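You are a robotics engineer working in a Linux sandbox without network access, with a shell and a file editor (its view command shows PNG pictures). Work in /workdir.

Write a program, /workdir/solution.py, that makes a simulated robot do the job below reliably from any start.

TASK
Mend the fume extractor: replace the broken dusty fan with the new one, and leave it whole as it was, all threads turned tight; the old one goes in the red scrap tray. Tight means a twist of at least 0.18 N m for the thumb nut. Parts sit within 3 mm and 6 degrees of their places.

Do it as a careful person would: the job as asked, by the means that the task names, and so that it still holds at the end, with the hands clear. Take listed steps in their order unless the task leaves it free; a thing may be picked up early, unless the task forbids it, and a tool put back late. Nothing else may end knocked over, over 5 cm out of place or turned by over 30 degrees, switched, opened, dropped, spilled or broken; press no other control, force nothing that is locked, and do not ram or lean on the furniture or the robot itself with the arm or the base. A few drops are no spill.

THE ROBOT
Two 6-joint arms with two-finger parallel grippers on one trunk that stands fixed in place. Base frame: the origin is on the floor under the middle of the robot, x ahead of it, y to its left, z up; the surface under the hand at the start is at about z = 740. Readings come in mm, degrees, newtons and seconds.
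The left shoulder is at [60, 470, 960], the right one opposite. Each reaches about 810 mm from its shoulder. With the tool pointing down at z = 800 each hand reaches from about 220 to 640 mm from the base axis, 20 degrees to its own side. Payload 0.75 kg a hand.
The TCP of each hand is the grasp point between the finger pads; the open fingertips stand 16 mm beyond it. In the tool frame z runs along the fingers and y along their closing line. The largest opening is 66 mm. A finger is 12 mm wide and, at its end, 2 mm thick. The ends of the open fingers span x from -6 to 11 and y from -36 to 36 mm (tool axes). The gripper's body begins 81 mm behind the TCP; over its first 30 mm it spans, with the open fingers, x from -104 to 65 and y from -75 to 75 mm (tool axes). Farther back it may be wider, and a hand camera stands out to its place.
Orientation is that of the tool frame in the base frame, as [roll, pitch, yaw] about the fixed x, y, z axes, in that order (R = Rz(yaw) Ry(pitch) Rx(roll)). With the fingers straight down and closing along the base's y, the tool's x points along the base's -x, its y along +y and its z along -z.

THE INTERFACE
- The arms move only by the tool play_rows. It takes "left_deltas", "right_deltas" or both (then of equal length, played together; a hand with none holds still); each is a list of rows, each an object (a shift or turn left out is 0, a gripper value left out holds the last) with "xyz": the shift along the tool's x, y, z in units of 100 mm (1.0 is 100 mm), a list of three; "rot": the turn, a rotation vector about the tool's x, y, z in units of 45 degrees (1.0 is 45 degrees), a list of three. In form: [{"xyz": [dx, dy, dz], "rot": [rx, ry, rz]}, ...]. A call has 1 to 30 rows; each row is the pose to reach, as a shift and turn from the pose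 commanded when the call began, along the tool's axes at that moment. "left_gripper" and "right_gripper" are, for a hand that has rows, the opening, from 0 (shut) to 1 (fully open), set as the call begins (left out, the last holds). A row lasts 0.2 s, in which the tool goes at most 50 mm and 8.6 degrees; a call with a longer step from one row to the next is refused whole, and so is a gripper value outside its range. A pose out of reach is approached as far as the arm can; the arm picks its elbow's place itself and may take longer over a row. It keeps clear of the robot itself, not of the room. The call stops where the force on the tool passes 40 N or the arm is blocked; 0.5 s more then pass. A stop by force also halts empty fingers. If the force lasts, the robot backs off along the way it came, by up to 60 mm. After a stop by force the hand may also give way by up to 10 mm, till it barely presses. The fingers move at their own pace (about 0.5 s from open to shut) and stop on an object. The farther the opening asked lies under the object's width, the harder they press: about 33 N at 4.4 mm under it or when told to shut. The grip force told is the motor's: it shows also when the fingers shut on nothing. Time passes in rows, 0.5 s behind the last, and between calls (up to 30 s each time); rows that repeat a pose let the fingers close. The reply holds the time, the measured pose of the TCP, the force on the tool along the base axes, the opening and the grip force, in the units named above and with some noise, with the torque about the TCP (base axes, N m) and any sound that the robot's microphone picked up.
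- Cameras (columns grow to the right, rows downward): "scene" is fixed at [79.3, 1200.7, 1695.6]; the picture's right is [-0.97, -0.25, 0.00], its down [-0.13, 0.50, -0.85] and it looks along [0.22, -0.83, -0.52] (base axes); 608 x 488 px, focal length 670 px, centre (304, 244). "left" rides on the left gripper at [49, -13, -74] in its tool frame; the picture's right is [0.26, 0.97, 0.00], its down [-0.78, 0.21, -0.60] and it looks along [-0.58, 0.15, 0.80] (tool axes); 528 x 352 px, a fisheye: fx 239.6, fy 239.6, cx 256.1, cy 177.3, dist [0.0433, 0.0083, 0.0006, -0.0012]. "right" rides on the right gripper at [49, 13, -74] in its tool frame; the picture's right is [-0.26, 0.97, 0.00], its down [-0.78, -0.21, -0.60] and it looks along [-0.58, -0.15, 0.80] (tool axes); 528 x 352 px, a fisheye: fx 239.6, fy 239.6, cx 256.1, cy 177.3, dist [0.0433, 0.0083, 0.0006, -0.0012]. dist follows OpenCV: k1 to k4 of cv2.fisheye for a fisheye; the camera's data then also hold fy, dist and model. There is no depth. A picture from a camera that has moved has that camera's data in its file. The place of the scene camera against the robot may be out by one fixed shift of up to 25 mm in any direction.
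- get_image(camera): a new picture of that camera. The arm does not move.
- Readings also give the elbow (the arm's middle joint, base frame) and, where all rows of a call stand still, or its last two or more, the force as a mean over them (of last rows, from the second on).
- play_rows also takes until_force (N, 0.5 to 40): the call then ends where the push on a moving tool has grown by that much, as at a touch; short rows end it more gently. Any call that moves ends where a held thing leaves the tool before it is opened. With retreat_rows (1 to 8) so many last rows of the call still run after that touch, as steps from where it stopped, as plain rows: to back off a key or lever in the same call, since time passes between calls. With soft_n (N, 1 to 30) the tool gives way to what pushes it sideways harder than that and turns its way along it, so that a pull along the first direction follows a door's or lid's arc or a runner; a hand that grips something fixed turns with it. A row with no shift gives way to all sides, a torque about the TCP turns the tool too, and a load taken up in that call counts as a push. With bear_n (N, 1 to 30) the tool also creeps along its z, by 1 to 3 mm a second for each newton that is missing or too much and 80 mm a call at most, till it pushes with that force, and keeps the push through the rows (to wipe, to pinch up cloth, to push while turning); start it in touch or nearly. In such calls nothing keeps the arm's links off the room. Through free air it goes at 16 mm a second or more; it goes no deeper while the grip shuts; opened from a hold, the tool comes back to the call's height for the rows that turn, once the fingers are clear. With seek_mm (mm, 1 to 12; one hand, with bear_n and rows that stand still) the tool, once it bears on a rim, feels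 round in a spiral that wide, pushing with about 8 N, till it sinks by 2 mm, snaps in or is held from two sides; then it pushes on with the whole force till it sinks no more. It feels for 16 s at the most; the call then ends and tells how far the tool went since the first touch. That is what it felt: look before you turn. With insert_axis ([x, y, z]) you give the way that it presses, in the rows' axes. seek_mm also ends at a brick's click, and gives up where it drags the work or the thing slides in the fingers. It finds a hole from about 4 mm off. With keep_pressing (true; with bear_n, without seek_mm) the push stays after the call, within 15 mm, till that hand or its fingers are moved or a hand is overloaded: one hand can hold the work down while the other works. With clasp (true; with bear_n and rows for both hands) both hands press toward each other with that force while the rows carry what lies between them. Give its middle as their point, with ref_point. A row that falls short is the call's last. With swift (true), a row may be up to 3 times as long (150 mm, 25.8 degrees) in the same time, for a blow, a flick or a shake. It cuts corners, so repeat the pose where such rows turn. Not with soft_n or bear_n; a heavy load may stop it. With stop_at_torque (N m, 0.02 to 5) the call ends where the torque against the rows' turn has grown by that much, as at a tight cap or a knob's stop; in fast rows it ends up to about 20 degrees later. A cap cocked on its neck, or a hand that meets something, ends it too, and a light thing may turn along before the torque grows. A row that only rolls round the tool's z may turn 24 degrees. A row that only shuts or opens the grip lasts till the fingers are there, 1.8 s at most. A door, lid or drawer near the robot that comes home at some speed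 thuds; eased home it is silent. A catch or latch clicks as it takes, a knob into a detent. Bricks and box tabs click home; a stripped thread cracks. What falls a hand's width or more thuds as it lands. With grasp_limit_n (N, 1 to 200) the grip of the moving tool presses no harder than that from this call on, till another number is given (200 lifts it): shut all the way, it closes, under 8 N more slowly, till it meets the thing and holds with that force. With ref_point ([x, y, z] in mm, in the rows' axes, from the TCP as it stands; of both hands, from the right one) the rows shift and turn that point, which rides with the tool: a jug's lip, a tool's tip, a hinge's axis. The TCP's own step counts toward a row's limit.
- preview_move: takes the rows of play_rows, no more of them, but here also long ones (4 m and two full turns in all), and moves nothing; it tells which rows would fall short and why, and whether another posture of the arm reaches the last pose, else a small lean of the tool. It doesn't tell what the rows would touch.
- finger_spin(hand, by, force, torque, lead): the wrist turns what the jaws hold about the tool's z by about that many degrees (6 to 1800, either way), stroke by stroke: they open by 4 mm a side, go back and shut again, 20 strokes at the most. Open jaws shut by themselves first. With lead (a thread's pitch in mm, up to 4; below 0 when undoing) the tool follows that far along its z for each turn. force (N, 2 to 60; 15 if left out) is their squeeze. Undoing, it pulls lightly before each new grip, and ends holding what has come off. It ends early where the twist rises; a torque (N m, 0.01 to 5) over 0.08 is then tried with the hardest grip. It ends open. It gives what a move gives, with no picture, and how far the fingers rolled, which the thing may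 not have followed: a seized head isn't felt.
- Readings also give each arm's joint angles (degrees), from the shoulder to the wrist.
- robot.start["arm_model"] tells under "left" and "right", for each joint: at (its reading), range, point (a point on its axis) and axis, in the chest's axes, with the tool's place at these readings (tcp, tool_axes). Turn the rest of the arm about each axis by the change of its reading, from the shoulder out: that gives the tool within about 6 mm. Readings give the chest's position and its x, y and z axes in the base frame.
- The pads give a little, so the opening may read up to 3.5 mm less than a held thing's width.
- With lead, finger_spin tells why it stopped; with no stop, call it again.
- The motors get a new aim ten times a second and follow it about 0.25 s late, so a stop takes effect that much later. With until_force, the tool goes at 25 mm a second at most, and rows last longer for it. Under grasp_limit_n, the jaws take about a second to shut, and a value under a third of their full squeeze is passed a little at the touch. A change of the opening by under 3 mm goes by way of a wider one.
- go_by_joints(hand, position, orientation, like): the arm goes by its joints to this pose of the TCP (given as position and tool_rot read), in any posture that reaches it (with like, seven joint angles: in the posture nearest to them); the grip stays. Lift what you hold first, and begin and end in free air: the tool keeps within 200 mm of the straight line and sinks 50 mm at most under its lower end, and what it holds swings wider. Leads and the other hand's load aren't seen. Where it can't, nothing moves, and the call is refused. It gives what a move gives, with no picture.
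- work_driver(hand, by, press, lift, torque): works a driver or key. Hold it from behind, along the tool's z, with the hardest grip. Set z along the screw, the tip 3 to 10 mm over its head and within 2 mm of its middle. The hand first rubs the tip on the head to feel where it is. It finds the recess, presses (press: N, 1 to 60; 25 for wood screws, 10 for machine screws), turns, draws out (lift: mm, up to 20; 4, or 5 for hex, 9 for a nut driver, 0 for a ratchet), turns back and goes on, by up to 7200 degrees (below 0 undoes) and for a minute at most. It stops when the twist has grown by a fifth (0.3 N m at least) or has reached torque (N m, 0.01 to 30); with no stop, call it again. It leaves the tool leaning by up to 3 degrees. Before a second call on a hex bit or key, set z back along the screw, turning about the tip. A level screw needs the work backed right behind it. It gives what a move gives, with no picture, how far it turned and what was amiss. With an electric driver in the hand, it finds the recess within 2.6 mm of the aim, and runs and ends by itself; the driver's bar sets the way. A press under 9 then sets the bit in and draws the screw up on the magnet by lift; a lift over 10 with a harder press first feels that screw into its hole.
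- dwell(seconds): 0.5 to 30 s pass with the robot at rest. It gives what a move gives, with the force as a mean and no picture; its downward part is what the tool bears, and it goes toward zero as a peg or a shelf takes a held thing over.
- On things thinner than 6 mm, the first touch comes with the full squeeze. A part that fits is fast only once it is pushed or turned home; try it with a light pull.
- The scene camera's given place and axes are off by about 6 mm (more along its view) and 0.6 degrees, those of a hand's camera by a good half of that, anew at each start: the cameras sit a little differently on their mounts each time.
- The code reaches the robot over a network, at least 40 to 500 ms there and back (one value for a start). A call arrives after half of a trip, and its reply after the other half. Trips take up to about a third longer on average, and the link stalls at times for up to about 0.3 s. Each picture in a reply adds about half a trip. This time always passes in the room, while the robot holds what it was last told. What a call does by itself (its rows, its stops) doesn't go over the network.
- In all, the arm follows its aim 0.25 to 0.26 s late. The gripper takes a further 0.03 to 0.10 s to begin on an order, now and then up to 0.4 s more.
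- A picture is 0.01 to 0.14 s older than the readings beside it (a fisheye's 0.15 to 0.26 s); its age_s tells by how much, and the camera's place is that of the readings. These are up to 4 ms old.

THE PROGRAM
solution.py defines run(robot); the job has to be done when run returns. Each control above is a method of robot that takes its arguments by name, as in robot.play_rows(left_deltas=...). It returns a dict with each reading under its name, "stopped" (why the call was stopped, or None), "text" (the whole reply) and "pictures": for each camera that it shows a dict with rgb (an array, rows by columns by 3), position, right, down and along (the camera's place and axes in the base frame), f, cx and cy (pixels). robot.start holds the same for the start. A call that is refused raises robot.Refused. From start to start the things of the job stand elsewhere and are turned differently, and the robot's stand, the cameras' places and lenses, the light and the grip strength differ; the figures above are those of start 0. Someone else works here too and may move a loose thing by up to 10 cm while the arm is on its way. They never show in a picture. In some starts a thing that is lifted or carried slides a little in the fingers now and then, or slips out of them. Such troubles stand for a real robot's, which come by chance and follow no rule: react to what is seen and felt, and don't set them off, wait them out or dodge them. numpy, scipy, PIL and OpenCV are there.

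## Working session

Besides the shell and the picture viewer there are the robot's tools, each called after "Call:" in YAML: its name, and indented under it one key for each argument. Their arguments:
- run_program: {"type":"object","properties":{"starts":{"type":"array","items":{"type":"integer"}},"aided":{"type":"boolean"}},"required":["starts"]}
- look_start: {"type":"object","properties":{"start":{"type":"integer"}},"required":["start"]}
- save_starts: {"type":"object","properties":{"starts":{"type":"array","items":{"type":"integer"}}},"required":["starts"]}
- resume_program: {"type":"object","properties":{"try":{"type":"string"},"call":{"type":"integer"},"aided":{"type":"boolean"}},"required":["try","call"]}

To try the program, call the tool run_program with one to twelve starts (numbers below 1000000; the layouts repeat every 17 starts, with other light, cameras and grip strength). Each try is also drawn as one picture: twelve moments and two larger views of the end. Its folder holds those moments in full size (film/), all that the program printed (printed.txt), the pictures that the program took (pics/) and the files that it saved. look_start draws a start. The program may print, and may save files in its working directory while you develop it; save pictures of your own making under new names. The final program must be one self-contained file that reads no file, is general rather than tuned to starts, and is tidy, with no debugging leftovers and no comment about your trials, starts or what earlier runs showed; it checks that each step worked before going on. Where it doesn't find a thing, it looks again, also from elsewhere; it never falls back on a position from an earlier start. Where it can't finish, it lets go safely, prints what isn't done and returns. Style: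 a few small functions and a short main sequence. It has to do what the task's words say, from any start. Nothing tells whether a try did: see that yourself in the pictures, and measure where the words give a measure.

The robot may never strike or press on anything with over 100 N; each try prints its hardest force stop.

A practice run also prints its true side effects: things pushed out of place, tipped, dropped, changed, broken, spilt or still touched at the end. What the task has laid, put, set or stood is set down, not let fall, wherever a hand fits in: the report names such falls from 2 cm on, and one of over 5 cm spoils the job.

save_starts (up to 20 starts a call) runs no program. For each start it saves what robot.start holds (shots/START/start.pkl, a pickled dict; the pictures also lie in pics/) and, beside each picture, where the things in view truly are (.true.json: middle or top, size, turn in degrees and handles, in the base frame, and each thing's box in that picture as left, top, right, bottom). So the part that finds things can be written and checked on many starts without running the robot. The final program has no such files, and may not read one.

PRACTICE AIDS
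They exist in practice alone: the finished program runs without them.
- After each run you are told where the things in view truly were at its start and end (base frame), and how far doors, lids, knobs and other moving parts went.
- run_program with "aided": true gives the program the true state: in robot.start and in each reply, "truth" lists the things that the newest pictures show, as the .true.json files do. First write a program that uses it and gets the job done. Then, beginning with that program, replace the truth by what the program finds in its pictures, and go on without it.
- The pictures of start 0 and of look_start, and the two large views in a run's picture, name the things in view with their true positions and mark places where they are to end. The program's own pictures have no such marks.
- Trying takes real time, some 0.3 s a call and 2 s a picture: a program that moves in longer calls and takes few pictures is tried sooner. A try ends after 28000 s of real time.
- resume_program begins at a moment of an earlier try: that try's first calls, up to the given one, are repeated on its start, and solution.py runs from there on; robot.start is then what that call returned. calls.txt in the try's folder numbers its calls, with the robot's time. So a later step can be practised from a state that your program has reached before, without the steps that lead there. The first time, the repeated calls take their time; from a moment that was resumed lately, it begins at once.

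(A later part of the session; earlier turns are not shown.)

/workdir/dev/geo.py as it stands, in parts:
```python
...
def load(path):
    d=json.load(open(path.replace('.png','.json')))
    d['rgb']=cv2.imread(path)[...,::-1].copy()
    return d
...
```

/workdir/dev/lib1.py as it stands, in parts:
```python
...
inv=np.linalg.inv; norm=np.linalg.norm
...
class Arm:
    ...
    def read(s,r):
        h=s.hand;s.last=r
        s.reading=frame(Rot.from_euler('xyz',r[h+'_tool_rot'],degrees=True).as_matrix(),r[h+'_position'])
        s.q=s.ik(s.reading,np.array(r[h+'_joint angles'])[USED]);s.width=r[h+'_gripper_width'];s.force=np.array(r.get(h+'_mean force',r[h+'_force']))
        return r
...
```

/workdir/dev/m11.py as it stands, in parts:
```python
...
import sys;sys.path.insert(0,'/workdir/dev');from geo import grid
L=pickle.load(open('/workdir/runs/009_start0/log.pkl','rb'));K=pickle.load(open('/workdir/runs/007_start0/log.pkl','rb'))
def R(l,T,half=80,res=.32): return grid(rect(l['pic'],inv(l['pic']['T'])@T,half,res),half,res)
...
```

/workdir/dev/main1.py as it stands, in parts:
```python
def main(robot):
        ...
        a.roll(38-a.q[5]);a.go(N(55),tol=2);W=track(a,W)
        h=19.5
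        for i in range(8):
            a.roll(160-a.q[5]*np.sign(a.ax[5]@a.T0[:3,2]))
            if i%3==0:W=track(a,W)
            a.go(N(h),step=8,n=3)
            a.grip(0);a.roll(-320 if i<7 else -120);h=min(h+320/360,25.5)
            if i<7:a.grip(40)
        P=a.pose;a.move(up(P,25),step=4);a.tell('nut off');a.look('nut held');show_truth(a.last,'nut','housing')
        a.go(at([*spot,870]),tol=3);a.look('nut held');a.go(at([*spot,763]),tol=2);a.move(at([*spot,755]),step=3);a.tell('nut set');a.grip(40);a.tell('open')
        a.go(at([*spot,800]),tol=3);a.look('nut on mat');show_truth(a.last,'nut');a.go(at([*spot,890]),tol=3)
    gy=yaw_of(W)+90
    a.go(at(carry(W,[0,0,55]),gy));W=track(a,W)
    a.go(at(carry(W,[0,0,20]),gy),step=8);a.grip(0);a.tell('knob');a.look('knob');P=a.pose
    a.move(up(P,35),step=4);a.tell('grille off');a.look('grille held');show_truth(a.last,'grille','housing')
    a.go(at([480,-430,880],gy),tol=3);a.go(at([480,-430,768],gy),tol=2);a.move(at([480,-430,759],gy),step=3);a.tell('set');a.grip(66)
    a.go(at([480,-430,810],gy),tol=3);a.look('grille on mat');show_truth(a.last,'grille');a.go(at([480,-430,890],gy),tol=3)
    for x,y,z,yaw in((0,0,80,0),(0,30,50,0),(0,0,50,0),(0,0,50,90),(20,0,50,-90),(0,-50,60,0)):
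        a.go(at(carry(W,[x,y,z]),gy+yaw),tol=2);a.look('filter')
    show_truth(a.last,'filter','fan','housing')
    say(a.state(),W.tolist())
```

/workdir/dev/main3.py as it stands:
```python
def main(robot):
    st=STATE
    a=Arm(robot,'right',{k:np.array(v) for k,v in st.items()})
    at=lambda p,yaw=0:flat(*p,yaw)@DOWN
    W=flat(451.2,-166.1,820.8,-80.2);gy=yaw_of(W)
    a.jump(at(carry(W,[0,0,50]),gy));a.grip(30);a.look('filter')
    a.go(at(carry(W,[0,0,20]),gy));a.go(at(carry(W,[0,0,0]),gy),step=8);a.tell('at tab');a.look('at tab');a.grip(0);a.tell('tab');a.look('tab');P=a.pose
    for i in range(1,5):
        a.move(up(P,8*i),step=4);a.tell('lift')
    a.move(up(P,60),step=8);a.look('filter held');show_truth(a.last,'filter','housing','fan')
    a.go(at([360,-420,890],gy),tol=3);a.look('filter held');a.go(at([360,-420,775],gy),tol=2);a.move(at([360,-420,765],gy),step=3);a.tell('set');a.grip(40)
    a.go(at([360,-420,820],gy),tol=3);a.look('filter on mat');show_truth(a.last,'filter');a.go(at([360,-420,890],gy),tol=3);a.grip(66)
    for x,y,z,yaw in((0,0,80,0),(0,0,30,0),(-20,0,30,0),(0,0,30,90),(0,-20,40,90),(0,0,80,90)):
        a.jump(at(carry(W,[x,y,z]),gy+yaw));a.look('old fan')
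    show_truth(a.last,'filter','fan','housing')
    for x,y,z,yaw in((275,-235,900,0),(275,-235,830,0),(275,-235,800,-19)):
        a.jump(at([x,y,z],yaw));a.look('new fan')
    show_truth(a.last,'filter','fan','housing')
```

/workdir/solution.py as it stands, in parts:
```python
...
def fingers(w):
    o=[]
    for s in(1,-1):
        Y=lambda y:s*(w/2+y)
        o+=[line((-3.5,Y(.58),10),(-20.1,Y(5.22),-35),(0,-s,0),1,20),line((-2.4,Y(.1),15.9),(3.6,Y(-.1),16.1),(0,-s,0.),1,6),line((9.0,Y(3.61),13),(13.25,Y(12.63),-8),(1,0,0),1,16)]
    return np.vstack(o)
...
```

View /tmp/a.png

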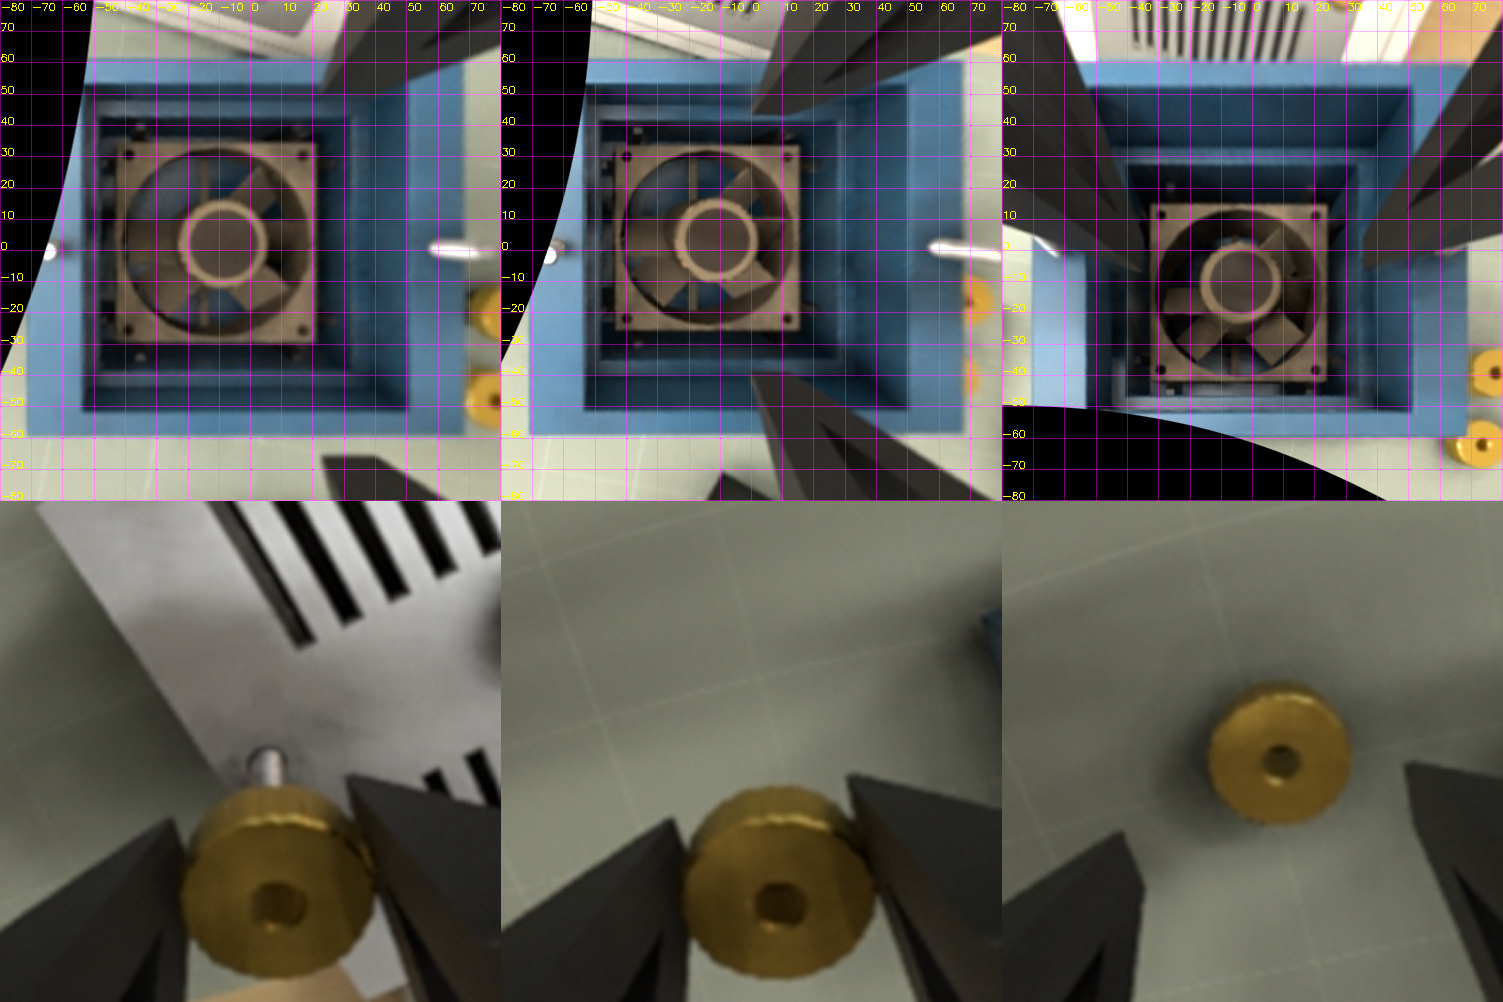

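```bash
mkdir -p /workdir/src; cd /workdir/src; cat > a_geo.py <<'E'
"""Replaces the fan of a fume extractor, guided by the hand cameras."""
from dataclasses import dataclass

import cv2
import numpy as np
from numpy.linalg import inv, norm
from scipy.ndimage import map_coordinates
from scipy.optimize import least_squares
from scipy.spatial.transform import Rotation

TABLE = 740.0
DOWN = np.diag([-1.0, 1, -1, 1])


class Trouble(Exception):
    """A step did not work."""


# Poses are 4 x 4 matrices, in mm; angles are in degrees.

def frame(R, p):
    T = np.eye(4)
    T[:3, :3], T[:3, 3] = R, p
    return T


def turn(radians):
    return cv2.Rodrigues(np.asarray(radians, float))[0]


def rotvec(R):
    return Rotation.from_matrix(R).as_rotvec()


def flat(x=0.0, y=0.0, z=0.0, yaw=0.0):
    return frame(turn([0, 0, np.radians(yaw)]), [x, y, z])


def pitch(angle):
    return frame(turn([0, np.radians(angle), 0]), 0)


def carry(T, points):
    return np.asarray(points, float) @ T[:3, :3].T + T[:3, 3]


def up(T, height):
    return flat(z=height) @ T


def yaw_of(T):
    return np.degrees(np.arctan2(T[1, 0] - T[0, 1], T[0, 0] + T[1, 1]))


def tilt_of(T):
    return np.degrees(np.arccos(min(1, abs(T[2, 2]))))


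def level(T):
    return flat(*T[:3, 3], yaw_of(T))


def wrap(angle, period=360):
    return (angle + period / 2) % period - period / 2


def apart(A, B):
    return norm(A[:2, 3] - B[:2, 3])

E
cat > b_parts.py <<'E'

# An edge model has one row a point: place, outward normal, tangent, sign of the step in tone going
# outward (0: either), and whether it shows only toward the camera (1), only away (-1) or always (0).

def line(a, b, out, sign, n, side=0):
    a, b = np.array(a, float), np.array(b, float)
    rest = np.r_[out, (b - a) / norm(b - a), sign, side]
    return np.c_[a + np.outer((np.arange(n) + .5) / n, b - a), np.tile(rest, (n, 1))]


def box(w, h, sign, x=0, y=0, z=0, side=0, step=4):
    rows = []
    for s in (1, -1):
        u, v = x + s * w / 2, y + s * h / 2
        rows.append(line((x - w / 2, v, z), (x + w / 2, v, z), (0, s, 0), sign, max(1, w // step), side))
        rows.append(line((u, y - h / 2, z), (u, y + h / 2, z), (s, 0, 0), sign, max(1, h // step), side))
    return np.vstack(rows)


def ring(r, sign, n, x=0, y=0, z=0, side=0):
    a = np.arange(n) * 2 * np.pi / n
    c, s, o = np.cos(a), np.sin(a), np.zeros(n)
    return np.c_[x + r * c, y + r * s, z + o, c, s, o, -s, c, o, o + sign, o + side]


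@dataclass(eq=False)
class Shape:
    """A kind of part. Its frame lies in the middle of its broad upper face."""
    edges: np.ndarray
    tone: tuple             # weights of red, green and blue that bring its edges out
    size: tuple             # of the broad face
    depth: float            # from that face down to the underside
    period: int             # turn after which it looks the same (0: round)
    handle: float = 0.0     # width of what the fingers take it by
    hold: float = 0.0       # height of the TCP over the face when it is held
    round_handle: bool = True


GREY = (1 / 3, 1 / 3, 1 / 3)
HOUSING = Shape(np.vstack([box(142, 122, -1), box(106, 106, 1)]), (-1, 0, 1), (142, 122), 77.5, 180)
GRILLE = Shape(np.vstack([box(142, 122, 0)] + [box(4, 32, 1, x, y) for x in range(-45, 46, 9) for y in (-32, 32)]),
               GREY, (142, 122), 4, 180, 23, 20)
FILTER = Shape(np.vstack([box(104, 104, -1, side=-1), box(91, 37, 1, y=27), box(91, 37, 1, y=-27)]),
               GREY, (104, 104), 10.5, 180, 12, 18, False)
FAN = Shape(np.vstack([box(80, 80, 0, step=3), ring(37.5, 1, 48), ring(16.5, -1, 32, z=12), ring(13, 1, 32, z=12)]
                      + [ring(2.2, 1, 6, x, y) for x in (-35, 35) for y in (-35, 35)]),
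            GREY, (80, 80), 25, 90, 33, 18)
NUT = Shape(np.vstack([ring(12.7, -1, 48, side=-1), ring(12.7, -1, 48, z=-10, side=1), ring(3.5, 1, 16)]),
            (1, .3, -1.3), (26, 26), 15, 0, 24.5, 3)
TRAY = Shape(np.vstack([box(150, 130, -1, side=-1), box(150, 130, -1, z=-30, side=1)]), (1, -1, 0), (150, 130), 30, 180)


def finger_edges(opening):
    rows = []
    for s in (1, -1):
        def at(x, y, z):
            return x, s * (opening / 2 + y), z
        rows += [line(at(-3.5, .58, 10), at(-20.1, 5.22, -35), (0, -s, 0), 1, 20),
                 line(at(-2.4, .1, 15.9), at(3.6, -.1, 16.1), (0, -s, 0), 1, 6),
                 line(at(9, 3.61, 13), at(13.25, 12.63, -8), (1, 0, 0), 1, 16)]
    return np.vstack(rows)


FINGER_HULLS = ([(-3.5, 0, 16), (4, 0, 16), (9, 3, 16), (15, 17, -18), (-20, 5, -35), (-36, 8, -76), (0, 25, -76)],
                [(15, 14, -16), (17, 34, -22), (17, 42, -45), (0, 90, -76), (-36, 20, -76)])

E
cat > c_vision.py <<'E'

class View:
    """A picture of a hand camera, with the camera's pose and what hides the room in it."""

    def __init__(self, picture, pose):
        self.picture, self.pose = picture, pose
        self.rgb = cv2.GaussianBlur(picture["rgb"].astype(np.float32), (0, 0), .7)
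        v, u = np.indices(self.rgb.shape[:2])
        self.clear = (np.hypot(u - picture["cx"], v - picture["cy"]) < 1.05 * picture["f"]).astype(np.uint8)
        self.clear[:3] = self.clear[-3:] = self.clear[:, :3] = self.clear[:, -3:] = 0

    def pixels(self, points):
        p, (x, y, z) = self.picture, np.moveaxis(carry(inv(self.pose), points), -1, 0)
        r = np.hypot(x, y) + 1e-9
        t = np.arctan2(r, z)
        s = t * np.polyval([*p["dist"][::-1], 1], np.minimum(t * t, 2)) / r
        return np.stack([p["cx"] + p["f"] * s * x, p["cy"] + p["fy"] * s * y], -1)

    def hide(self, corners):
        """Leaves out the part of the picture that the convex body with these corners covers."""
        corners, t = np.array(corners), np.linspace(0, 1, 6)[:, None, None, None]
        uv = self.pixels((t * corners + (1 - t) * corners[:, None]).reshape(-1, 3))
        hull = cv2.convexHull(np.round(uv).astype(np.int32))
        cv2.fillConvexPoly(self.clear, hull, 0)
        cv2.polylines(self.clear, [hull], True, 0, 5)

    def from_above(self, xy, z):
        """The colours at these places of a level plane, and where they are in view."""
        uv = self.pixels(np.dstack([xy, np.full(xy.shape[:2], z)])).astype(np.float32)
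        return cv2.remap(self.rgb, uv, None, cv2.INTER_LINEAR), cv2.remap(self.clear, uv, None, cv2.INTER_NEAREST) > 0

    def edges(self, image, T, model, reach):
        """The strongest edge across each point of the model: pixel, normal, whether found, whether in view."""
        points, out = carry(T, model[:, :3]), model[:, 3:6] @ T[:3, :3].T
        uv = self.pixels(points)
        normal = (self.pixels(points + .1 * model[:, 6:9] @ T[:3, :3].T) - uv) @ [[0, -1], [1, 0]]
        normal *= (np.sign(((self.pixels(points + .1 * out) - uv) * normal).sum(1)) / norm(normal, axis=1))[:, None]
        steps = np.arange(-reach - 1, reach + 1.01, .5)
        along = uv[:, None] + steps[:, None] * normal[:, None]
        profile = map_coordinates(image, [along[..., 1], along[..., 0]], order=1, mode="nearest")
        slope = profile[:, 2:] - profile[:, :-2]
        slope = np.where(model[:, 9:10] == 0, abs(slope), slope * model[:, 9:10])
        k = np.argmax(slope[:, 1:-1] * np.exp(-.35 * (steps[2:-2] / reach) ** 2), 1) + 1
        a, b, c = (slope[np.arange(len(k)), k + i] for i in (-1, 0, 1))
        offset = steps[k + 1] + .5 * np.clip(.5 * (a - c) / np.minimum(a - 2 * b + c, -1e-6), -1, 1)
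        shown = map_coordinates(self.clear, uv.T[::-1], order=0) > 0
        shown &= ((self.pose[:3, 3] - points) * out).sum(1) * model[:, 10] >= 0
        return uv + offset[:, None] * normal, normal, shown & (b > 2.5) & (b >= a) & (b >= c), shown

    def fit(self, model, tone, guess, spread, reaches=(6, 4, 3, 2)):
        """The pose near the guess (spread: in mm and degrees) that lays the model on the picture's edges,
        and the share of its points that then lie on one."""
        image, v = self.rgb @ np.float32(tone), np.zeros(7)
        prior = np.r_[.5 / np.array(spread[:3]), .5 / np.radians(spread[3:]), 1] ** 2

        def pose(v):
            return guess @ frame(turn(v[3:6]), v[:3])

        def misses(v):
            gap = self.pixels(carry(pose(v), model[found, :3])) - uv[found]
            return (gap * normal[found]).sum(1) + v[6] * model[found, 9]

        for reach in reaches:
            uv, normal, found, shown = self.edges(image, pose(v), model, reach)
            if found.sum() < 12:
                return guess, 0.0
            for _ in range(3):
                r = misses(v)
                J = np.array([(misses(v + d) - r) / 1e-4 for d in 1e-4 * np.eye(7)]).T
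                w = 1 / (1 + (r / (.2 * reach)) ** 2)
                v = v - np.linalg.solve(J.T @ (J * w[:, None]) + np.diag(prior), J.T @ (w * r) + prior * v)
        return pose(v), (abs(misses(v)) < .7).sum() / max(shown.sum(), .35 * len(model))

    def candidates(self, shape, near, radius, swing, count):
        """Level poses, within radius and swing of near, at which the picture looks most like the shape."""
        cell = max(1.0, norm(self.pose[:3, 3] - near[:3, 3]) / 240)
        half, span = int(norm(shape.size) / 2 / cell) + 2, int(radius / cell)
        grid = np.moveaxis(np.mgrid[-span - half:span + half + 1, -span - half:span + half + 1], 0, -1) * cell
        rgb, clear = self.from_above(grid + near[:2, 3], near[2, 3])
        gx, gy = np.gradient(rgb @ np.float32(shape.tone))
        strength = np.hypot(gx, gy) + 3
        gx, gy = gx / strength * clear, gy / strength * clear
        field = cv2.GaussianBlur(np.dstack([gx, gy, gx * gx - gy * gy, 2 * gx * gy]).astype(np.float32), (0, 0), .8)
        eye, best, yaws = self.pose[:3, 3], -1.0, 0.0
        for angle in np.arange(0, min(2 * swing, shape.period) + 1, 3):
            T = flat(*near[:3, 3], yaw_of(near) + angle - min(swing, shape.period / 2))
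            points, out = carry(T, shape.edges[:, :3]), shape.edges[:, 3:6] @ T[:3, :3].T
            shown = (((eye - points) * out).sum(1) * shape.edges[:, 10] >= 0) & ((shape.edges[:, 2] == 0) | (radius < 150))
            points = eye + (points - eye) * ((near[2, 3] - eye[2]) / (points[:, 2:] - eye[2]))
            at = np.clip(np.round((points - near[:3, 3])[shown, :2] / cell).astype(int) + half, 0, 2 * half)
            (nx, ny, _), sign = out[shown].T, shape.edges[shown, 9]
            kernel = np.zeros((2 * half + 1, 2 * half + 1, 4), np.float32)
            np.add.at(kernel, tuple(at.T), np.c_[sign * nx, sign * ny, (sign == 0) * (nx * nx - ny * ny), (sign == 0) * 2 * nx * ny])
            score = cv2.matchTemplate(field, kernel, cv2.TM_CCORR) / shown.sum()
            best, yaws = np.maximum(best, score), np.where(score > best, yaw_of(T), yaws)
        poses = []
        for _ in range(count):
            i, j = np.unravel_index(best.argmax(), best.shape)
            poses.append(flat(*near[:3, 3] + np.array([i - span, j - span, 0]) * cell, yaws[i, j]))
            cv2.circle(best, (int(j), int(i)), int(5 / cell) + 1, -1, -1)
        return poses

    def find(self, shape, near, radius, swing=180, spread=(8, 8, 3, 2, 2, 5), count=4):
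        """The best match of the shape around near, and how good it is."""
        return max((self.fit(shape.edges, shape.tone, T, spread, (4, 3, 2, 2))
                    for T in self.candidates(shape, near, radius, swing, count)), key=lambda match: match[1])

E
cat > ../dev/v1.py <<'E'
import pickle,time
for f in('a_geo','b_parts','c_vision'): exec(open(f'/workdir/src/{f}.py').read())
np.set_printoptions(precision=2,suppress=True,linewidth=200)
def view(l):
    v=View(l['pic'],l['pic']['T'])
    for s in(1,-1):
        for h in FINGER_HULLS: v.hide(carry(l['pose'],(np.array(h)+[0,l['width']/2,0])*[1,s,1]))
    return v
def draw(v,*fits,sc=1):
    im=v.picture['rgb'].copy();im[v.clear==0]=im[v.clear==0]*.6+np.array([60,0,60])
    im=cv2.resize(im,None,fx=sc,fy=sc,interpolation=cv2.INTER_CUBIC)
    for sh,T in fits:
        uv,n,f,s=v.edges(v.rgb@np.float32(sh.tone),T,sh.edges,2);p=v.pixels(carry(T,sh.edges[:,:3]))
        for a,b,ff,ss in zip(p,uv,f,s):
            if ss: cv2.circle(im,tuple(np.round((a+.5)*sc-.5).astype(int).tolist()),1 if sc>1 else 0,(0,255,0) if ff and norm(a-b)<.9 else (255,0,0),-1)
    return im
def sheet(ims,n,out='/tmp/a.png'):
    ims=ims+[ims[0]*0]*(-len(ims)%n);cv2.imwrite(out,np.vstack([np.hstack(ims[i:i+n]) for i in range(0,len(ims),n)])[...,::-1])
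def ps(T): return f'{T[:3,3]} yaw {yaw_of(T):.1f} tilt {tilt_of(T):.1f}'
E
cat > ../dev/m12.py <<'E'
exec(open('/workdir/dev/v1.py').read())
L=pickle.load(open('/workdir/runs/009_start0/log.pkl','rb'));K=pickle.load(open('/workdir/runs/007_start0/log.pkl','rb'))
H=flat(450,-166,816.7,-80);ims=[]
for l in K[-12:]+L:
    v=view(l);F=[]
    t=l['tag'];p=l['pose'][:3,3]
    J={'old fan':[(HOUSING,H),(FAN,up(H,-38.5))],'filter':[(HOUSING,H),(FILTER,up(H,-14))],'new fan':[(FAN,flat(275,-235,765,0))],'filter held':[(FILTER,flat(*p-[0,0,18]))],'grille held':[(GRILLE,flat(*p-[0,0,20]))],
       'nut held':[(NUT,flat(*p-[0,0,3]))],'nut on mat':[(NUT,flat(*p[:2],755))],'grille on mat':[(GRILLE,flat(*p[:2],744))],'filter on mat':[(FILTER,flat(*p[:2],750.5))]}.get(t,[])
    for sh,T in J:
        t0=time.time();T2,q=v.find(sh,T,30,spread=(8,8,5,3,3,5));F.append((sh,T2));print(t,ps(T2),'q %.2f %.2fs'%(q,time.time()-t0),'tcp',p)
    if F: ims.append(draw(v,*F))
sheet(ims[:6]+ims[9:19:2]+ims[-1:],3)
E
python3 ../dev/m12.py
```

```text
nut held [ 440.97 -104.59  866.69] yaw 0.0 tilt 0.6 q 0.81 0.03s tcp [ 439.06 -104.61  872.78]
nut held [ 440.78 -310.16  867.42] yaw -0.0 tilt 0.9 q 0.69 0.02s tcp [ 438.3  -309.96  874.29]
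nut on mat [ 442.4  -309.26  752.75] yaw -0.1 tilt 2.0 q 0.62 0.02s tcp [ 440.45 -309.23  800.31]
grille held [ 451.31 -166.37  852.11] yaw -80.4 tilt 0.3 q 0.79 0.71s tcp [ 452.11 -166.23  871.98]
grille on mat [ 480.46 -430.44  742.75] yaw -80.1 tilt 0.4 q 0.86 0.72s tcp [ 478.67 -429.24  807.56]
filter [ 451.56 -165.85  815.85] yaw -80.2 tilt 0.3 q 0.82 0.69s tcp [ 450.72 -165.96  899.65]
filter [ 450.7  -165.3   801.73] yaw -80.3 tilt 0.5 q 0.76 0.61s tcp [ 450.72 -165.96  899.65]
filter [ 451.41 -165.73  815.78] yaw -80.2 tilt 0.2 q 0.65 0.68s tcp [ 480.59 -161.12  869.14]
filter [ 450.72 -165.33  801.69] yaw -80.5 tilt 0.5 q 0.76 0.62s tcp [ 480.59 -161.12  869.14]
filter [ 451.58 -165.77  816.21] yaw -80.3 tilt 0.2 q 0.79 0.72s tcp [ 452.85 -164.73  872.12]
filter [ 450.61 -165.4   802.09] yaw -80.4 tilt 0.3 q 0.77 0.63s tcp [ 452.85 -164.73  872.12]
filter [ 451.59 -165.17  816.08] yaw -80.4 tilt 0.3 q 0.80 0.71s tcp [ 451.6  -166.61  872.41]
filter [ 450.88 -165.16  802.09] yaw -80.4 tilt 0.7 q 0.83 0.64s tcp [ 451.6  -166.61  872.41]
filter [ 450.68 -165.9   816.29] yaw -80.3 tilt 0.4 q 0.71 0.73s tcp [ 451.43 -166.79  877.33]
filter [ 449.99 -164.97  802.4 ] yaw -80.4 tilt 0.5 q 0.73 0.63s tcp [ 451.43 -166.79  877.33]
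filter held [ 451.9  -163.95  863.54] yaw -80.4 tilt 0.4 q 0.60 0.65s tcp [ 451.81 -164.94  882.24]
filter held [ 360.56 -418.7   871.64] yaw -80.4 tilt 0.7 q 0.61 0.63s tcp [ 360.57 -419.6   890.37]
filter on mat [ 362.83 -417.09  749.5 ] yaw -80.6 tilt 0.4 q 0.78 0.63s tcp [ 360.53 -420.37  822.26]
old fan [ 450.96 -165.64  815.75] yaw -80.2 tilt 0.5 q 0.74 0.71s tcp [ 450.81 -167.26  902.74]
old fan [ 450.27 -164.71  778.27] yaw -80.4 tilt 0.6 q 0.86 0.28s tcp [ 450.81 -167.26  902.74]
old fan [ 450.99 -165.83  815.83] yaw -80.2 tilt 0.4 q 0.72 0.71s tcp [ 454.19 -164.5   856.56]
old fan [ 450.5  -165.02  777.86] yaw -80.4 tilt 0.7 q 0.79 0.28s tcp [ 454.19 -164.5   856.56]
old fan [ 451.05 -165.76  816.21] yaw -80.2 tilt 0.4 q 0.68 0.71s tcp [ 448.48 -146.54  852.47]
old fan [ 450.57 -164.81  778.18] yaw -80.4 tilt 0.7 q 0.84 0.29s tcp [ 448.48 -146.54  852.47]
old fan [ 451.37 -165.83  816.25] yaw -80.3 tilt 0.2 q 0.75 0.73s tcp [ 449.78 -165.6   840.17]
old fan [ 450.77 -165.33  777.98] yaw -80.4 tilt 0.2 q 0.83 0.28s tcp [ 449.78 -165.6   840.17]
old fan [ 451.36 -165.77  816.42] yaw -80.1 tilt 0.4 q 0.70 0.71s tcp [ 431.32 -170.57  847.97]
old fan [ 450.9  -165.25  778.16] yaw -80.3 tilt 0.3 q 0.81 0.28s tcp [ 431.32 -170.57  847.97]
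old fan [ 451.56 -165.81  815.99] yaw -80.2 tilt 0.3 q 0.70 0.70s tcp [ 448.27 -165.96  886.92]
old fan [ 450.97 -165.31  777.93] yaw -80.3 tilt 0.3 q 0.86 0.27s tcp [ 448.27 -165.96  886.92]
new fan [ 274.85 -231.33  765.64] yaw -20.2 tilt 1.0 q 0.69 0.28s tcp [ 276.38 -234.31  896.31]
new fan [ 275.14 -230.7   764.71] yaw -20.1 tilt 0.6 q 0.62 0.28s tcp [ 278.35 -230.88  836.49]
new fan [ 275.45 -231.28  764.23] yaw -20.0 tilt 0.6 q 0.62 0.27s tcp [ 278.35 -230.79  805.67]
```

View /tmp/a.png

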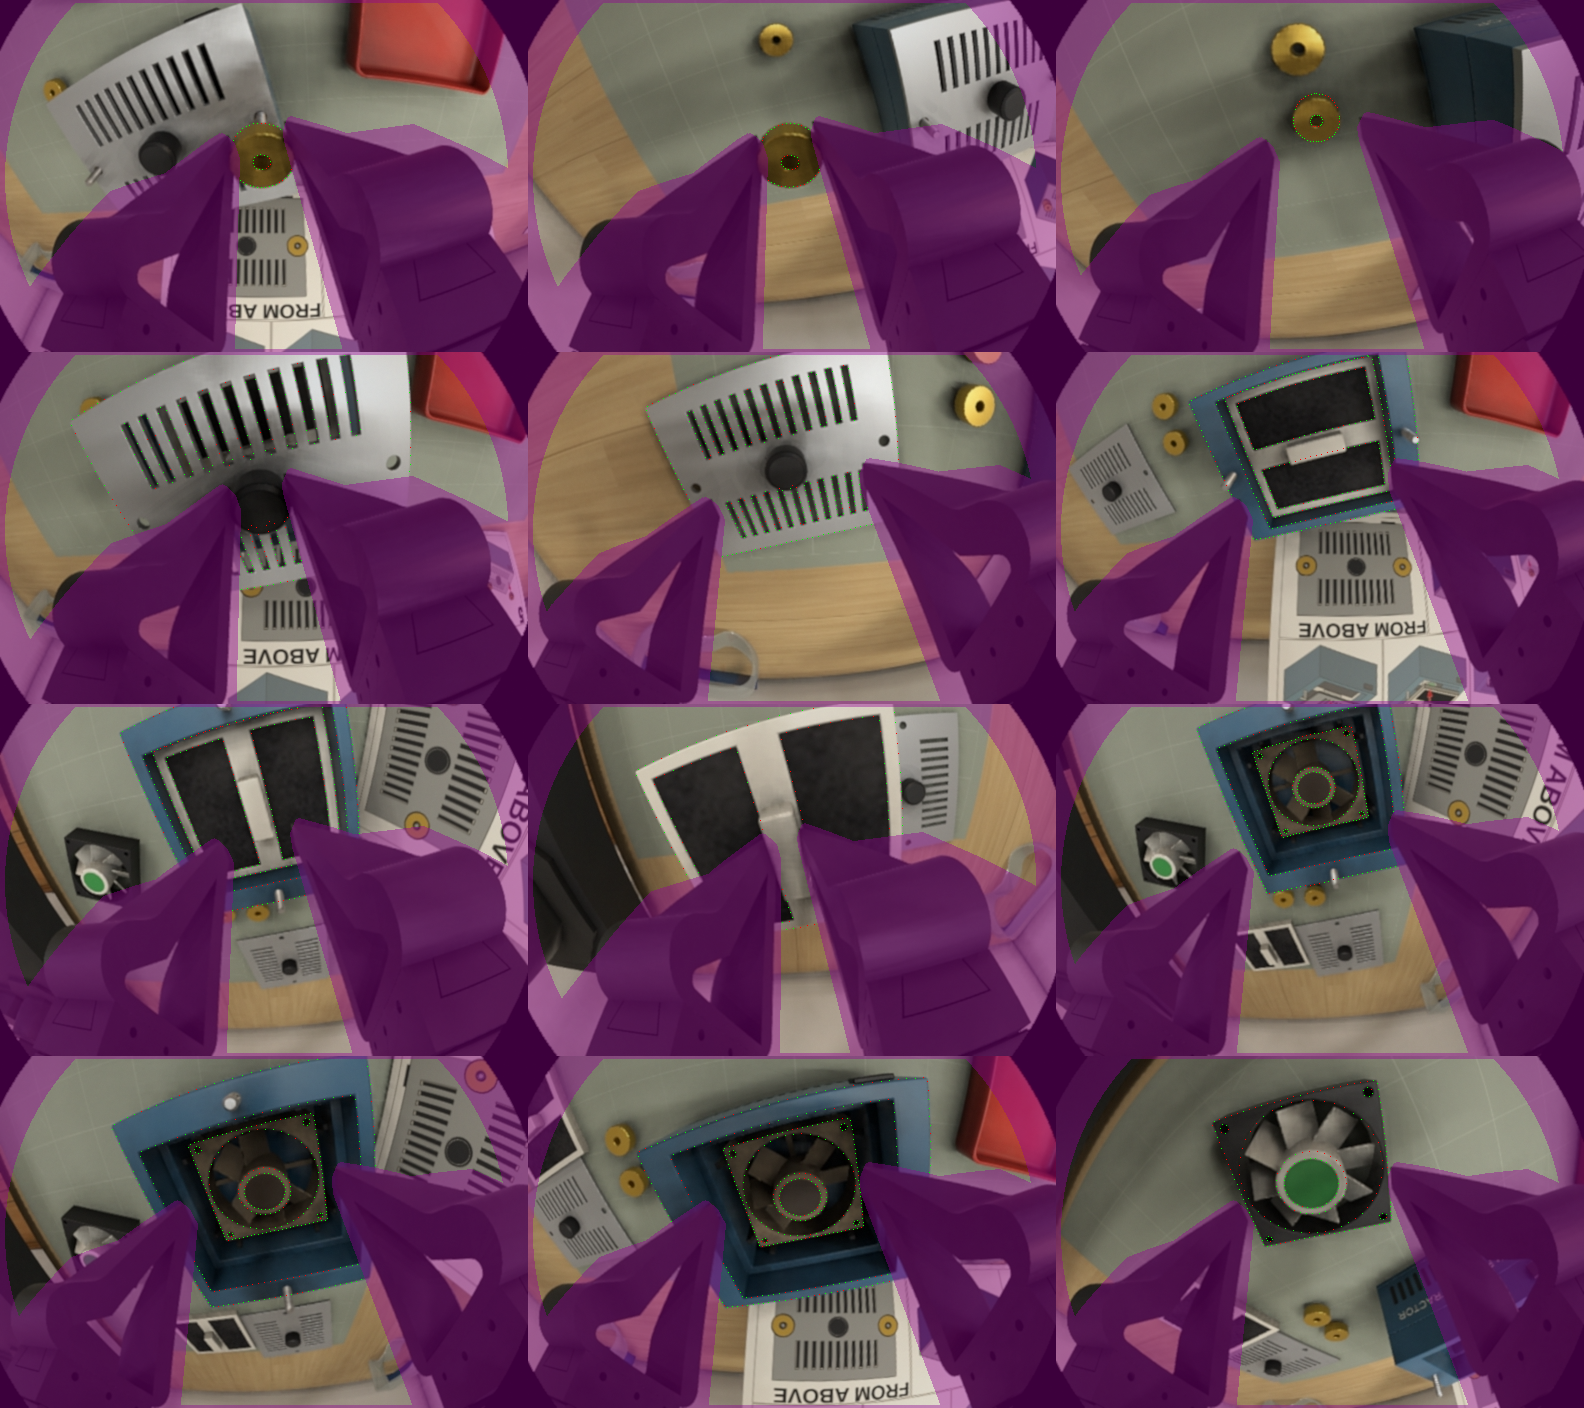

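```bash
cd /workdir/src; sed -i 's/< 1.05 \* picture/< 1.1 * picture/' c_vision.py; sed -i 's/\[(15, 14, -16), (17, 34, -22), (17, 42, -45), (0, 90, -76), (-36, 20, -76)\]/[(15, 14, -16), (16, 31, -20), (20, 42, -38), (0, 80, -76), (-36, 20, -76)]/; s/(142, 122), 77.5, 180/(142, 122), 77, 180/; s/ring(12.7, -1, 48, side=-1), ring(12.7, -1, 48, z=-10, side=1)/ring(12.45, -1, 48, side=-1), ring(12.45, -1, 48, z=-10, side=1)/' b_parts.py
cat > d_arm.py <<'E'

class Arm:
    """One arm with its gripper and camera. Its poses are true ones: the readings plus the joints' offsets."""
    JOINTS = [0, 1, 3, 4, 5, 6]

    def __init__(self, robot, hand):
        self.robot, self.hand = robot, hand
        model, chest = robot.start["arm_model"][hand], np.array(robot.start["chest position"])
        self.zero, self.range, points, axes = (np.array(model[k])[self.JOINTS] for k in ("at", "range", "point", "axis"))
        self.points, self.axes = points + chest, axes / norm(axes, axis=1, keepdims=True)
        self.tool = frame(Rotation.from_matrix(np.transpose(model["tool_axes"])).as_matrix(), model["tcp"] + chest)
        self.shoulder = flat(*self.points[1])
        self.offsets = np.zeros(6)
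        # How far each joint's command must lie from its goal, when it comes from above and from below.
        self.play = np.array([[-.15, -2.4, -.7, -.1, -.25, -.15], [.15, -.3, .1, .1, .25, .15]])
        self.read(robot.start)
        self.command = self.q + self.play.mean(0)
        self.camera = self.find_camera(robot.start["pictures"][hand])

    def read(self, reply):
        R = Rotation.from_euler("xyz", reply[self.hand + "_tool_rot"], degrees=True).as_matrix()
        self.q = self.solve(frame(R, reply[self.hand + "_position"]), np.array(reply[self.hand + "_joint angles"])[self.JOINTS])
        self.opening, self.stopped = reply[self.hand + "_gripper_width"], reply.get("stopped")
        self.reply = reply  # DEV

    def find_camera(self, picture):
        """The camera's true pose on the tool, from the outline of the fingers."""
        axes = Rotation.from_matrix(np.transpose([picture[k] for k in ("right", "down", "along")])).as_matrix()
        view = View(picture, inv(self.pose) @ frame(axes, picture["position"]))
        shift, _ = max((view.fit(finger_edges(self.opening), GREY, flat(x, y, z), (4, 4, 4, .1, .1, .1), (6, 4, 2, 2))
                        for x in (-5, 0, 5) for y in (-4, 0, 4) for z in (-4, 0, 4)), key=lambda match: match[1])
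        note("mount", self.hand, shift[:3, 3], _)  # DEV
        return inv(shift) @ view.pose

    def chain(self, q):
        """The tool's pose at these joint angles, and its change with each of them."""
        T, axes, points = np.eye(4), [], []
        for point, axis, angle in zip(self.points, self.axes, np.radians(q - self.zero)):
            axes.append(T[:3, :3] @ axis)
            points.append(carry(T, point))
            R = turn(axis * angle)
            T = T @ frame(R, point - R @ point)
        T = T @ self.tool
        return T, np.radians(np.c_[np.cross(axes, T[:3, 3] - np.array(points)), axes].T)

    def solve(self, T, q):
        for _ in range(40):
            F, J = self.chain(q)
            step = np.linalg.solve(J, np.r_[T[:3, 3] - F[:3, 3], rotvec(T[:3, :3] @ F[:3, :3].T)])
            q = q + step * min(1, 15 / (abs(step).max() + 1e-9))
            if abs(step).max() < 1e-3:
                break
        return q

    @property
    def pose(self):
        return self.chain(self.q + self.offsets)[0]

    def bearing(self, T):
        x, y = T[:2, 3] - self.shoulder[:2, 3]
        return np.degrees(np.arctan2(y, x))

    def joints(self, T, near=None):
        if near is None:
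            bearing = self.bearing(T @ flat(z=-200))
            near = np.array([bearing, 25, 80, 0, 70, wrap(bearing - yaw_of(T @ DOWN))])
        return self.solve(T, near + self.offsets) - self.offsets

    def reaches(self, T):
        wrist = T @ flat(z=-200)
        if norm(wrist[:3, 3] - self.shoulder[:3, 3]) > 590 or apart(wrist, self.shoulder) < 130:
            return False
        q = self.joints(T)
        return bool(np.all((q > self.range[:, 0] + 3) & (q < self.range[:, 1] - 3)))

    def jump(self, T):
        """Goes through free air by the joints."""
        command = self.joints(T) + self.play.mean(0)
        F = self.chain(command)[0]
        self.read(self.robot.go_by_joints(
            hand=self.hand, position=F[:3, 3].tolist(), like=np.insert(command, 2, 0).tolist(),
            orientation=Rotation.from_matrix(F[:3, :3]).as_euler("xyz", degrees=True).tolist()))
        self.command = command

    def rows(self, commands, **options):
        """Plays a list of joint commands, till its end or a stop."""
        for i in range(0, len(commands), 26):
            back = inv(self.chain(self.command)[0])
            steps = [back @ self.chain(q)[0] for q in commands[i:i + 26]]
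            options[self.hand + "_deltas"] = [
                {"xyz": (S[:3, 3] / 100).tolist(), "rot": (rotvec(S[:3, :3]) * 4 / np.pi).tolist()} for S in steps]
            self.read(self.robot.play_rows(**options))
            self.command = self.q + self.play.mean(0) if self.stopped else commands[i:i + 26][-1]
            if self.stopped:
                note("STOP", self.stopped)  # DEV
                break

    def follow(self, poses, learn=False):
        """Goes through the poses, with each joint's play taken up on the side that it moves to."""
        start, lead, commands, way, travel = self.q, self.command - self.q, [], np.zeros(6), np.zeros(6)
        q = start
        for T, near in poses:
            change = self.joints(T, q if near is None else near) - q
            sign = np.sign(change) * (abs(change) > .02)
            travel = np.where(sign * way < 0, 0, travel) + abs(change)
            way, q = np.where(sign != 0, sign, way), q + change
            lead = np.where(sign > 0, self.play[1], np.where(sign < 0, self.play[0], lead))
            commands.append(q + lead)
        self.rows(commands + commands[-1:])
        if learn and not self.stopped:
            side, j = (way > 0).astype(int), np.arange(6)
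            error = self.command - self.q - self.play[side, j]
            telling = (way != 0) & ((abs(self.q - start) > .15) | (travel > 1) | (error * way > 0))
            self.play[side, j] += .6 * np.clip(error, -1, 1) * telling

    def move(self, T, step=25, learn=True):
        """Goes along a straight line."""
        A, q0, q1 = self.pose, self.q, self.joints(T)
        swing = abs(q1[5] - q0[5] - q1[0] + q0[0]) + np.degrees(np.arccos(min(1, A[:3, 2] @ T[:3, 2])))
        count = int(max(norm(T[:3, 3] - A[:3, 3]) / step, swing / 6)) + 1
        poses = []
        for t in np.arange(1, count + 1) / count:
            q = q0 + t * (q1 - q0)
            poses.append((frame(self.chain(q + self.offsets)[0][:3, :3], A[:3, 3] + t * (T[:3, 3] - A[:3, 3])), q))
        self.follow(poses, learn)

    def go(self, T, within=1.0, step=25, tries=6):
        """Moves, and corrects till the tool rests at the pose."""
        for _ in range(tries):
            self.move(T, step)
            E = self.pose @ inv(T)
            if self.stopped or (apart(self.pose, T) < within and abs(self.pose - T)[2, 3] < 2 * within
                                and np.degrees(norm(rotvec(E[:3, :3]))) < within):
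                break
        note("  go", _, within, self.pose[:3, 3] - T[:3, 3], np.degrees(rotvec(E[:3, :3])))  # DEV

    def roll(self, angle, rate=23, **options):
        """Turns the last joint alone; above 0 is clockwise as seen from the wrist."""
        count = int(abs(angle) / rate) + 1
        options[self.hand + "_deltas"] = [{"rot": [0, 0, angle / 45 * (i + 1) / count]} for i in range(count)]
        self.read(self.robot.play_rows(**options))
        self.command = np.r_[self.command[:5], self.q[5] if self.stopped else self.command[5] + angle]

    def grip(self, opening):
        self.rows([self.command] * 3, **{self.hand + "_gripper": min(1, opening / 66)})

    def look(self):
        view = View(self.robot.get_image(camera=self.hand)["pictures"][self.hand], self.pose @ self.camera)
        for hull in FINGER_HULLS:
            for side in (1, -1):
                view.hide(carry(self.pose, (hull + np.array([0, self.opening / 2, 0])) * [1, side, 1]))
        keep(self, view)  # DEV
        return view

E
cat > z_dev.py <<'E'

import pickle, os, json, traceback, time
np.set_printoptions(precision=2,suppress=True,linewidth=200)
TXT=[];PICS=[];CALLS=[];COUNT=[0]
def ps(T): return f'{T[:3,3]} yaw {yaw_of(T):.1f} tilt {tilt_of(T):.1f}'
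def note(*a): TXT.append(f'[{COUNT[0]}] '+' '.join(ps(x) if isinstance(x,np.ndarray) and x.shape==(4,4) else f'{x:.2f}' if isinstance(x,float) else str(x) for x in a))
def keep(arm,view): PICS.append(dict(call=COUNT[0],pic=dict(view.picture,T=view.pose),pose=arm.pose,q=arm.q,width=arm.opening,hand=arm.hand))
def tell(arm,tag):
    r,h=arm.reply,arm.hand
    note(tag,'t',r['time_s'],arm.pose[:3,3],'F',r.get(h+'_mean force',r[h+'_force']),'M',r[h+'_wrist_torque'],'w',arm.opening,'lag',arm.command-arm.q)
def truths(*names):
    for t in CALLS[-1][1].get('truth',[]):
        if any(n in t['name'] for n in names): note('   T',t['name'],t.get('centre'),t['yaw'],t.get('tilt'),t.get('foot_top_z'))
class Tap:
    def __init__(s,robot):
        s.robot,s.Refused,s.start,s.replay=robot,robot.Refused,robot.start,[]
        if RESUME:
            if RESUME[0]: s.start,calls=pickle.load(open(f'/workdir/runs/{RESUME[0]}/calls.pkl','rb'));s.replay=calls[:RESUME[1]]
            else: COUNT[0]=RESUME[1]
    def __getattr__(s,name):
        def call(**kw):
            if s.replay:
                n,r=s.replay.pop(0);assert n==name,(n,name,COUNT)
            else: r=getattr(s.robot,name)(**kw)
            CALLS.append((name,r));COUNT[0]+=1
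            extra=[l for l in r['text'].split('\n') if l and not l.startswith(('left_','right_','chest','time_s','taken'))]
            if extra: note('  >>',name,extra)
            return r
        return call
_run=globals().get('run')
def run(robot):
    tap=Tap(robot)
    try: (globals().get('trial') or _run)(tap)
    finally:
        note('cpu',time.process_time())
        open('log.txt','w').write('\n'.join(TXT)+'\n');pickle.dump((tap.start,CALLS),open('calls.pkl','wb'));pickle.dump(PICS,open('log.pkl','wb'))
E
cat > ../dev/t1.py <<'E'
def trial(robot):
    now=robot.start;robot.start=pickle.load(open('/workdir/shots/0/start.pkl','rb'))
    a=Arm(robot,'right');a.offsets=np.array([-1.68,0,-.02,4.23,.1,-2.22]);a.read(now)
    tool=lambda P,h,yaw:flat(*P[:3,3]+[0,0,h],yaw)@DOWN
    def see(sh,T,r=20,sw=20,spread=(8,8,3,2,2,5)):
        T,q=a.look().find(sh,T,r,sw,spread);note('see',T,q);return T
    def held(sh,G):
        T,q=a.look().fit(sh.edges,sh.tone,a.pose@inv(G),(3,3,1,5,5,5));note('held',inv(DOWN)@inv(a.pose)@T,q);return inv(T)@a.pose
    def pick(sh,T,yaw,rise):
        a.grip(sh.handle+16);a.go(tool(T,sh.hold+35,yaw),2);T=see(sh,T);a.go(tool(T,sh.hold,yaw),1,8,3);a.grip(0);tell(a,'grip');G=inv(level(T))@a.pose
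        a.move(up(a.pose,rise),8);return held(sh,G)
    def insert(sh,G,seat,entry,off=(0,0)):
        seat=seat@flat(*off)
        a.go(up(seat,entry+20)@G,2);G=held(sh,G);a.go(up(seat,entry+4)@G,.7,8)
        for h in list(np.arange(entry-5,0,-7))+[-3]:
            a.move(up(seat,h)@G,3,False);tell(a,'down %.0f'%h);G=held(sh,G);note('  rel',inv(seat)@a.pose@inv(G));truths('housing','new fan','filter','grille','nut') if h==-3 else 0
        return G
    H=flat(451.3,-165.8,816.1,-80.2)
    a.jump(flat(275,-235,900,0)@DOWN);a.jump(tool(H,60,10))
    G=pick(FAN,up(H,-38),10,100);truths('fan')
    a.go(flat(280,-335,890,10)@G@flat(yaw=0),3) if 0 else a.go(flat(285,-335,890,10)@DOWN,3)
    a.go(flat(285,-335,790,10)@DOWN,2);a.move(flat(285,-335,779,10)@DOWN,3,False);a.grip(50);a.move(flat(285,-335,890,10)@DOWN)
    a.go(tool(H,40,10),2);H=level(see(HOUSING,H));a.go(tool(H,30,-80),2);see(HOUSING,H);a.go(tool(H,80,10),2)
    F=flat(275,-231,764.5,-20);a.go(tool(F,130,0),3);G=pick(FAN,F,0,100)
    a.go(up(H,50)@flat(yaw=90)@G,3);G=insert(FAN,G,up(H,-38)@flat(yaw=90),28);a.grip(48);a.move(up(a.pose,50),10);see(FAN,up(H,-38));truths('housing','new fan');H=level(see(HOUSING,H))
    a.move(up(a.pose,40));F=flat(362.8,-417,749.5,-80.6);a.go(tool(F,130,-80),3);G=pick(FILTER,F,-80.6,110)
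    a.go(up(H,50)@G,3);G=insert(FILTER,G,up(H,-14),24.5);a.grip(30);a.move(up(a.pose,40),10);see(FILTER,up(H,-14));truths('housing','filter');H=level(see(HOUSING,H))
    a.move(up(a.pose,30));F=flat(480.5,-430.4,742.8,-80.1);a.go(tool(F,140,10),3);G=pick(GRILLE,F,10,115)
    a.go(up(H,50)@G,3);G=insert(GRILLE,G,up(H,4.6),21);a.grip(40);a.move(up(a.pose,40),10);see(GRILLE,up(H,4.6));truths('housing','grille')
E
cat > ../dev/mk.sh <<'E'
#!/bin/bash
# mk.sh trialfile|- [try call]
cd /workdir/src; R=None; [ -n "$3" ] && R="('$2',$3)"
(cat [a-y]_*.py; echo "RESUME=$R"; cat z_dev.py; [ "$1" != - ] && cat ../dev/$1) > ../solution.py; python3 -m py_compile ../solution.py
E
tail -3 ../runs/009_start0/calls.txt; ../dev/mk.sh t1.py "" 294
```

```text
292 396.4 s go_by_joints
293 397.4 s dwell
294 397.5 s get_image
```

Call:
resume_program:
  try: "009_start0"
  call: 294
  aided: true

```text
start 0: the program ran to its end; ended at 534 s after 109 calls; force stops 0; side effects: none; picture: runs/010_start0/film.png
truly, at the start (base frame, mm): extractor housing middle [449.0, -167.0, 789.0], turned -81.0 degrees; new fan middle [275.0, -235.0, 758.0], turned 161.0 degrees; carbon filter middle [449.0, -167.0, 805.0], turned -81.0 degrees; extractor grille middle [449.0, -167.0, 828.0], turned -81.0 degrees; thumb nut middle [439.0, -105.0, 829.0], turned -81.0 degrees; thumb nut middle [458.0, -228.0, 829.0], turned -81.0 degrees; scrap top [375.0, 46.0, 744.0], turned -95.0 degrees; red scrap tray middle [375.0, 46.0, 755.0], turned -95.0 degrees; leaflet middle [657.0, -20.0, 873.0], turned -97.0 degrees; green plug middle [384.0, 396.0, 746.0], turned -90.0 degrees
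truly, at the end (base frame, mm): extractor housing middle [450.0, -168.0, 789.0], turned -80.0 degrees; carbon filter middle [451.0, -167.0, 805.0], turned -80.0 degrees; extractor grille middle [449.0, -167.0, 828.0], turned -80.0 degrees; thumb nut middle [441.0, -311.0, 747.0], turned 110.0 degrees; thumb nut middle [402.0, -311.0, 747.0], turned 118.0 degrees; broken dusty fan middle [287.0, -337.0, 758.0], turned -75.0 degrees; scrap top [375.0, 46.0, 744.0], turned -95.0 degrees; leaflet middle [657.0, -20.0, 873.0], turned -97.0 degrees; red scrap tray middle [375.0, 46.0, 755.0], turned -95.0 degrees; green plug middle [384.0, 396.0, 746.0], turned -90.0 degrees; yellow plug middle [384.0, 510.0, 746.0], turned -90.0 degrees
```

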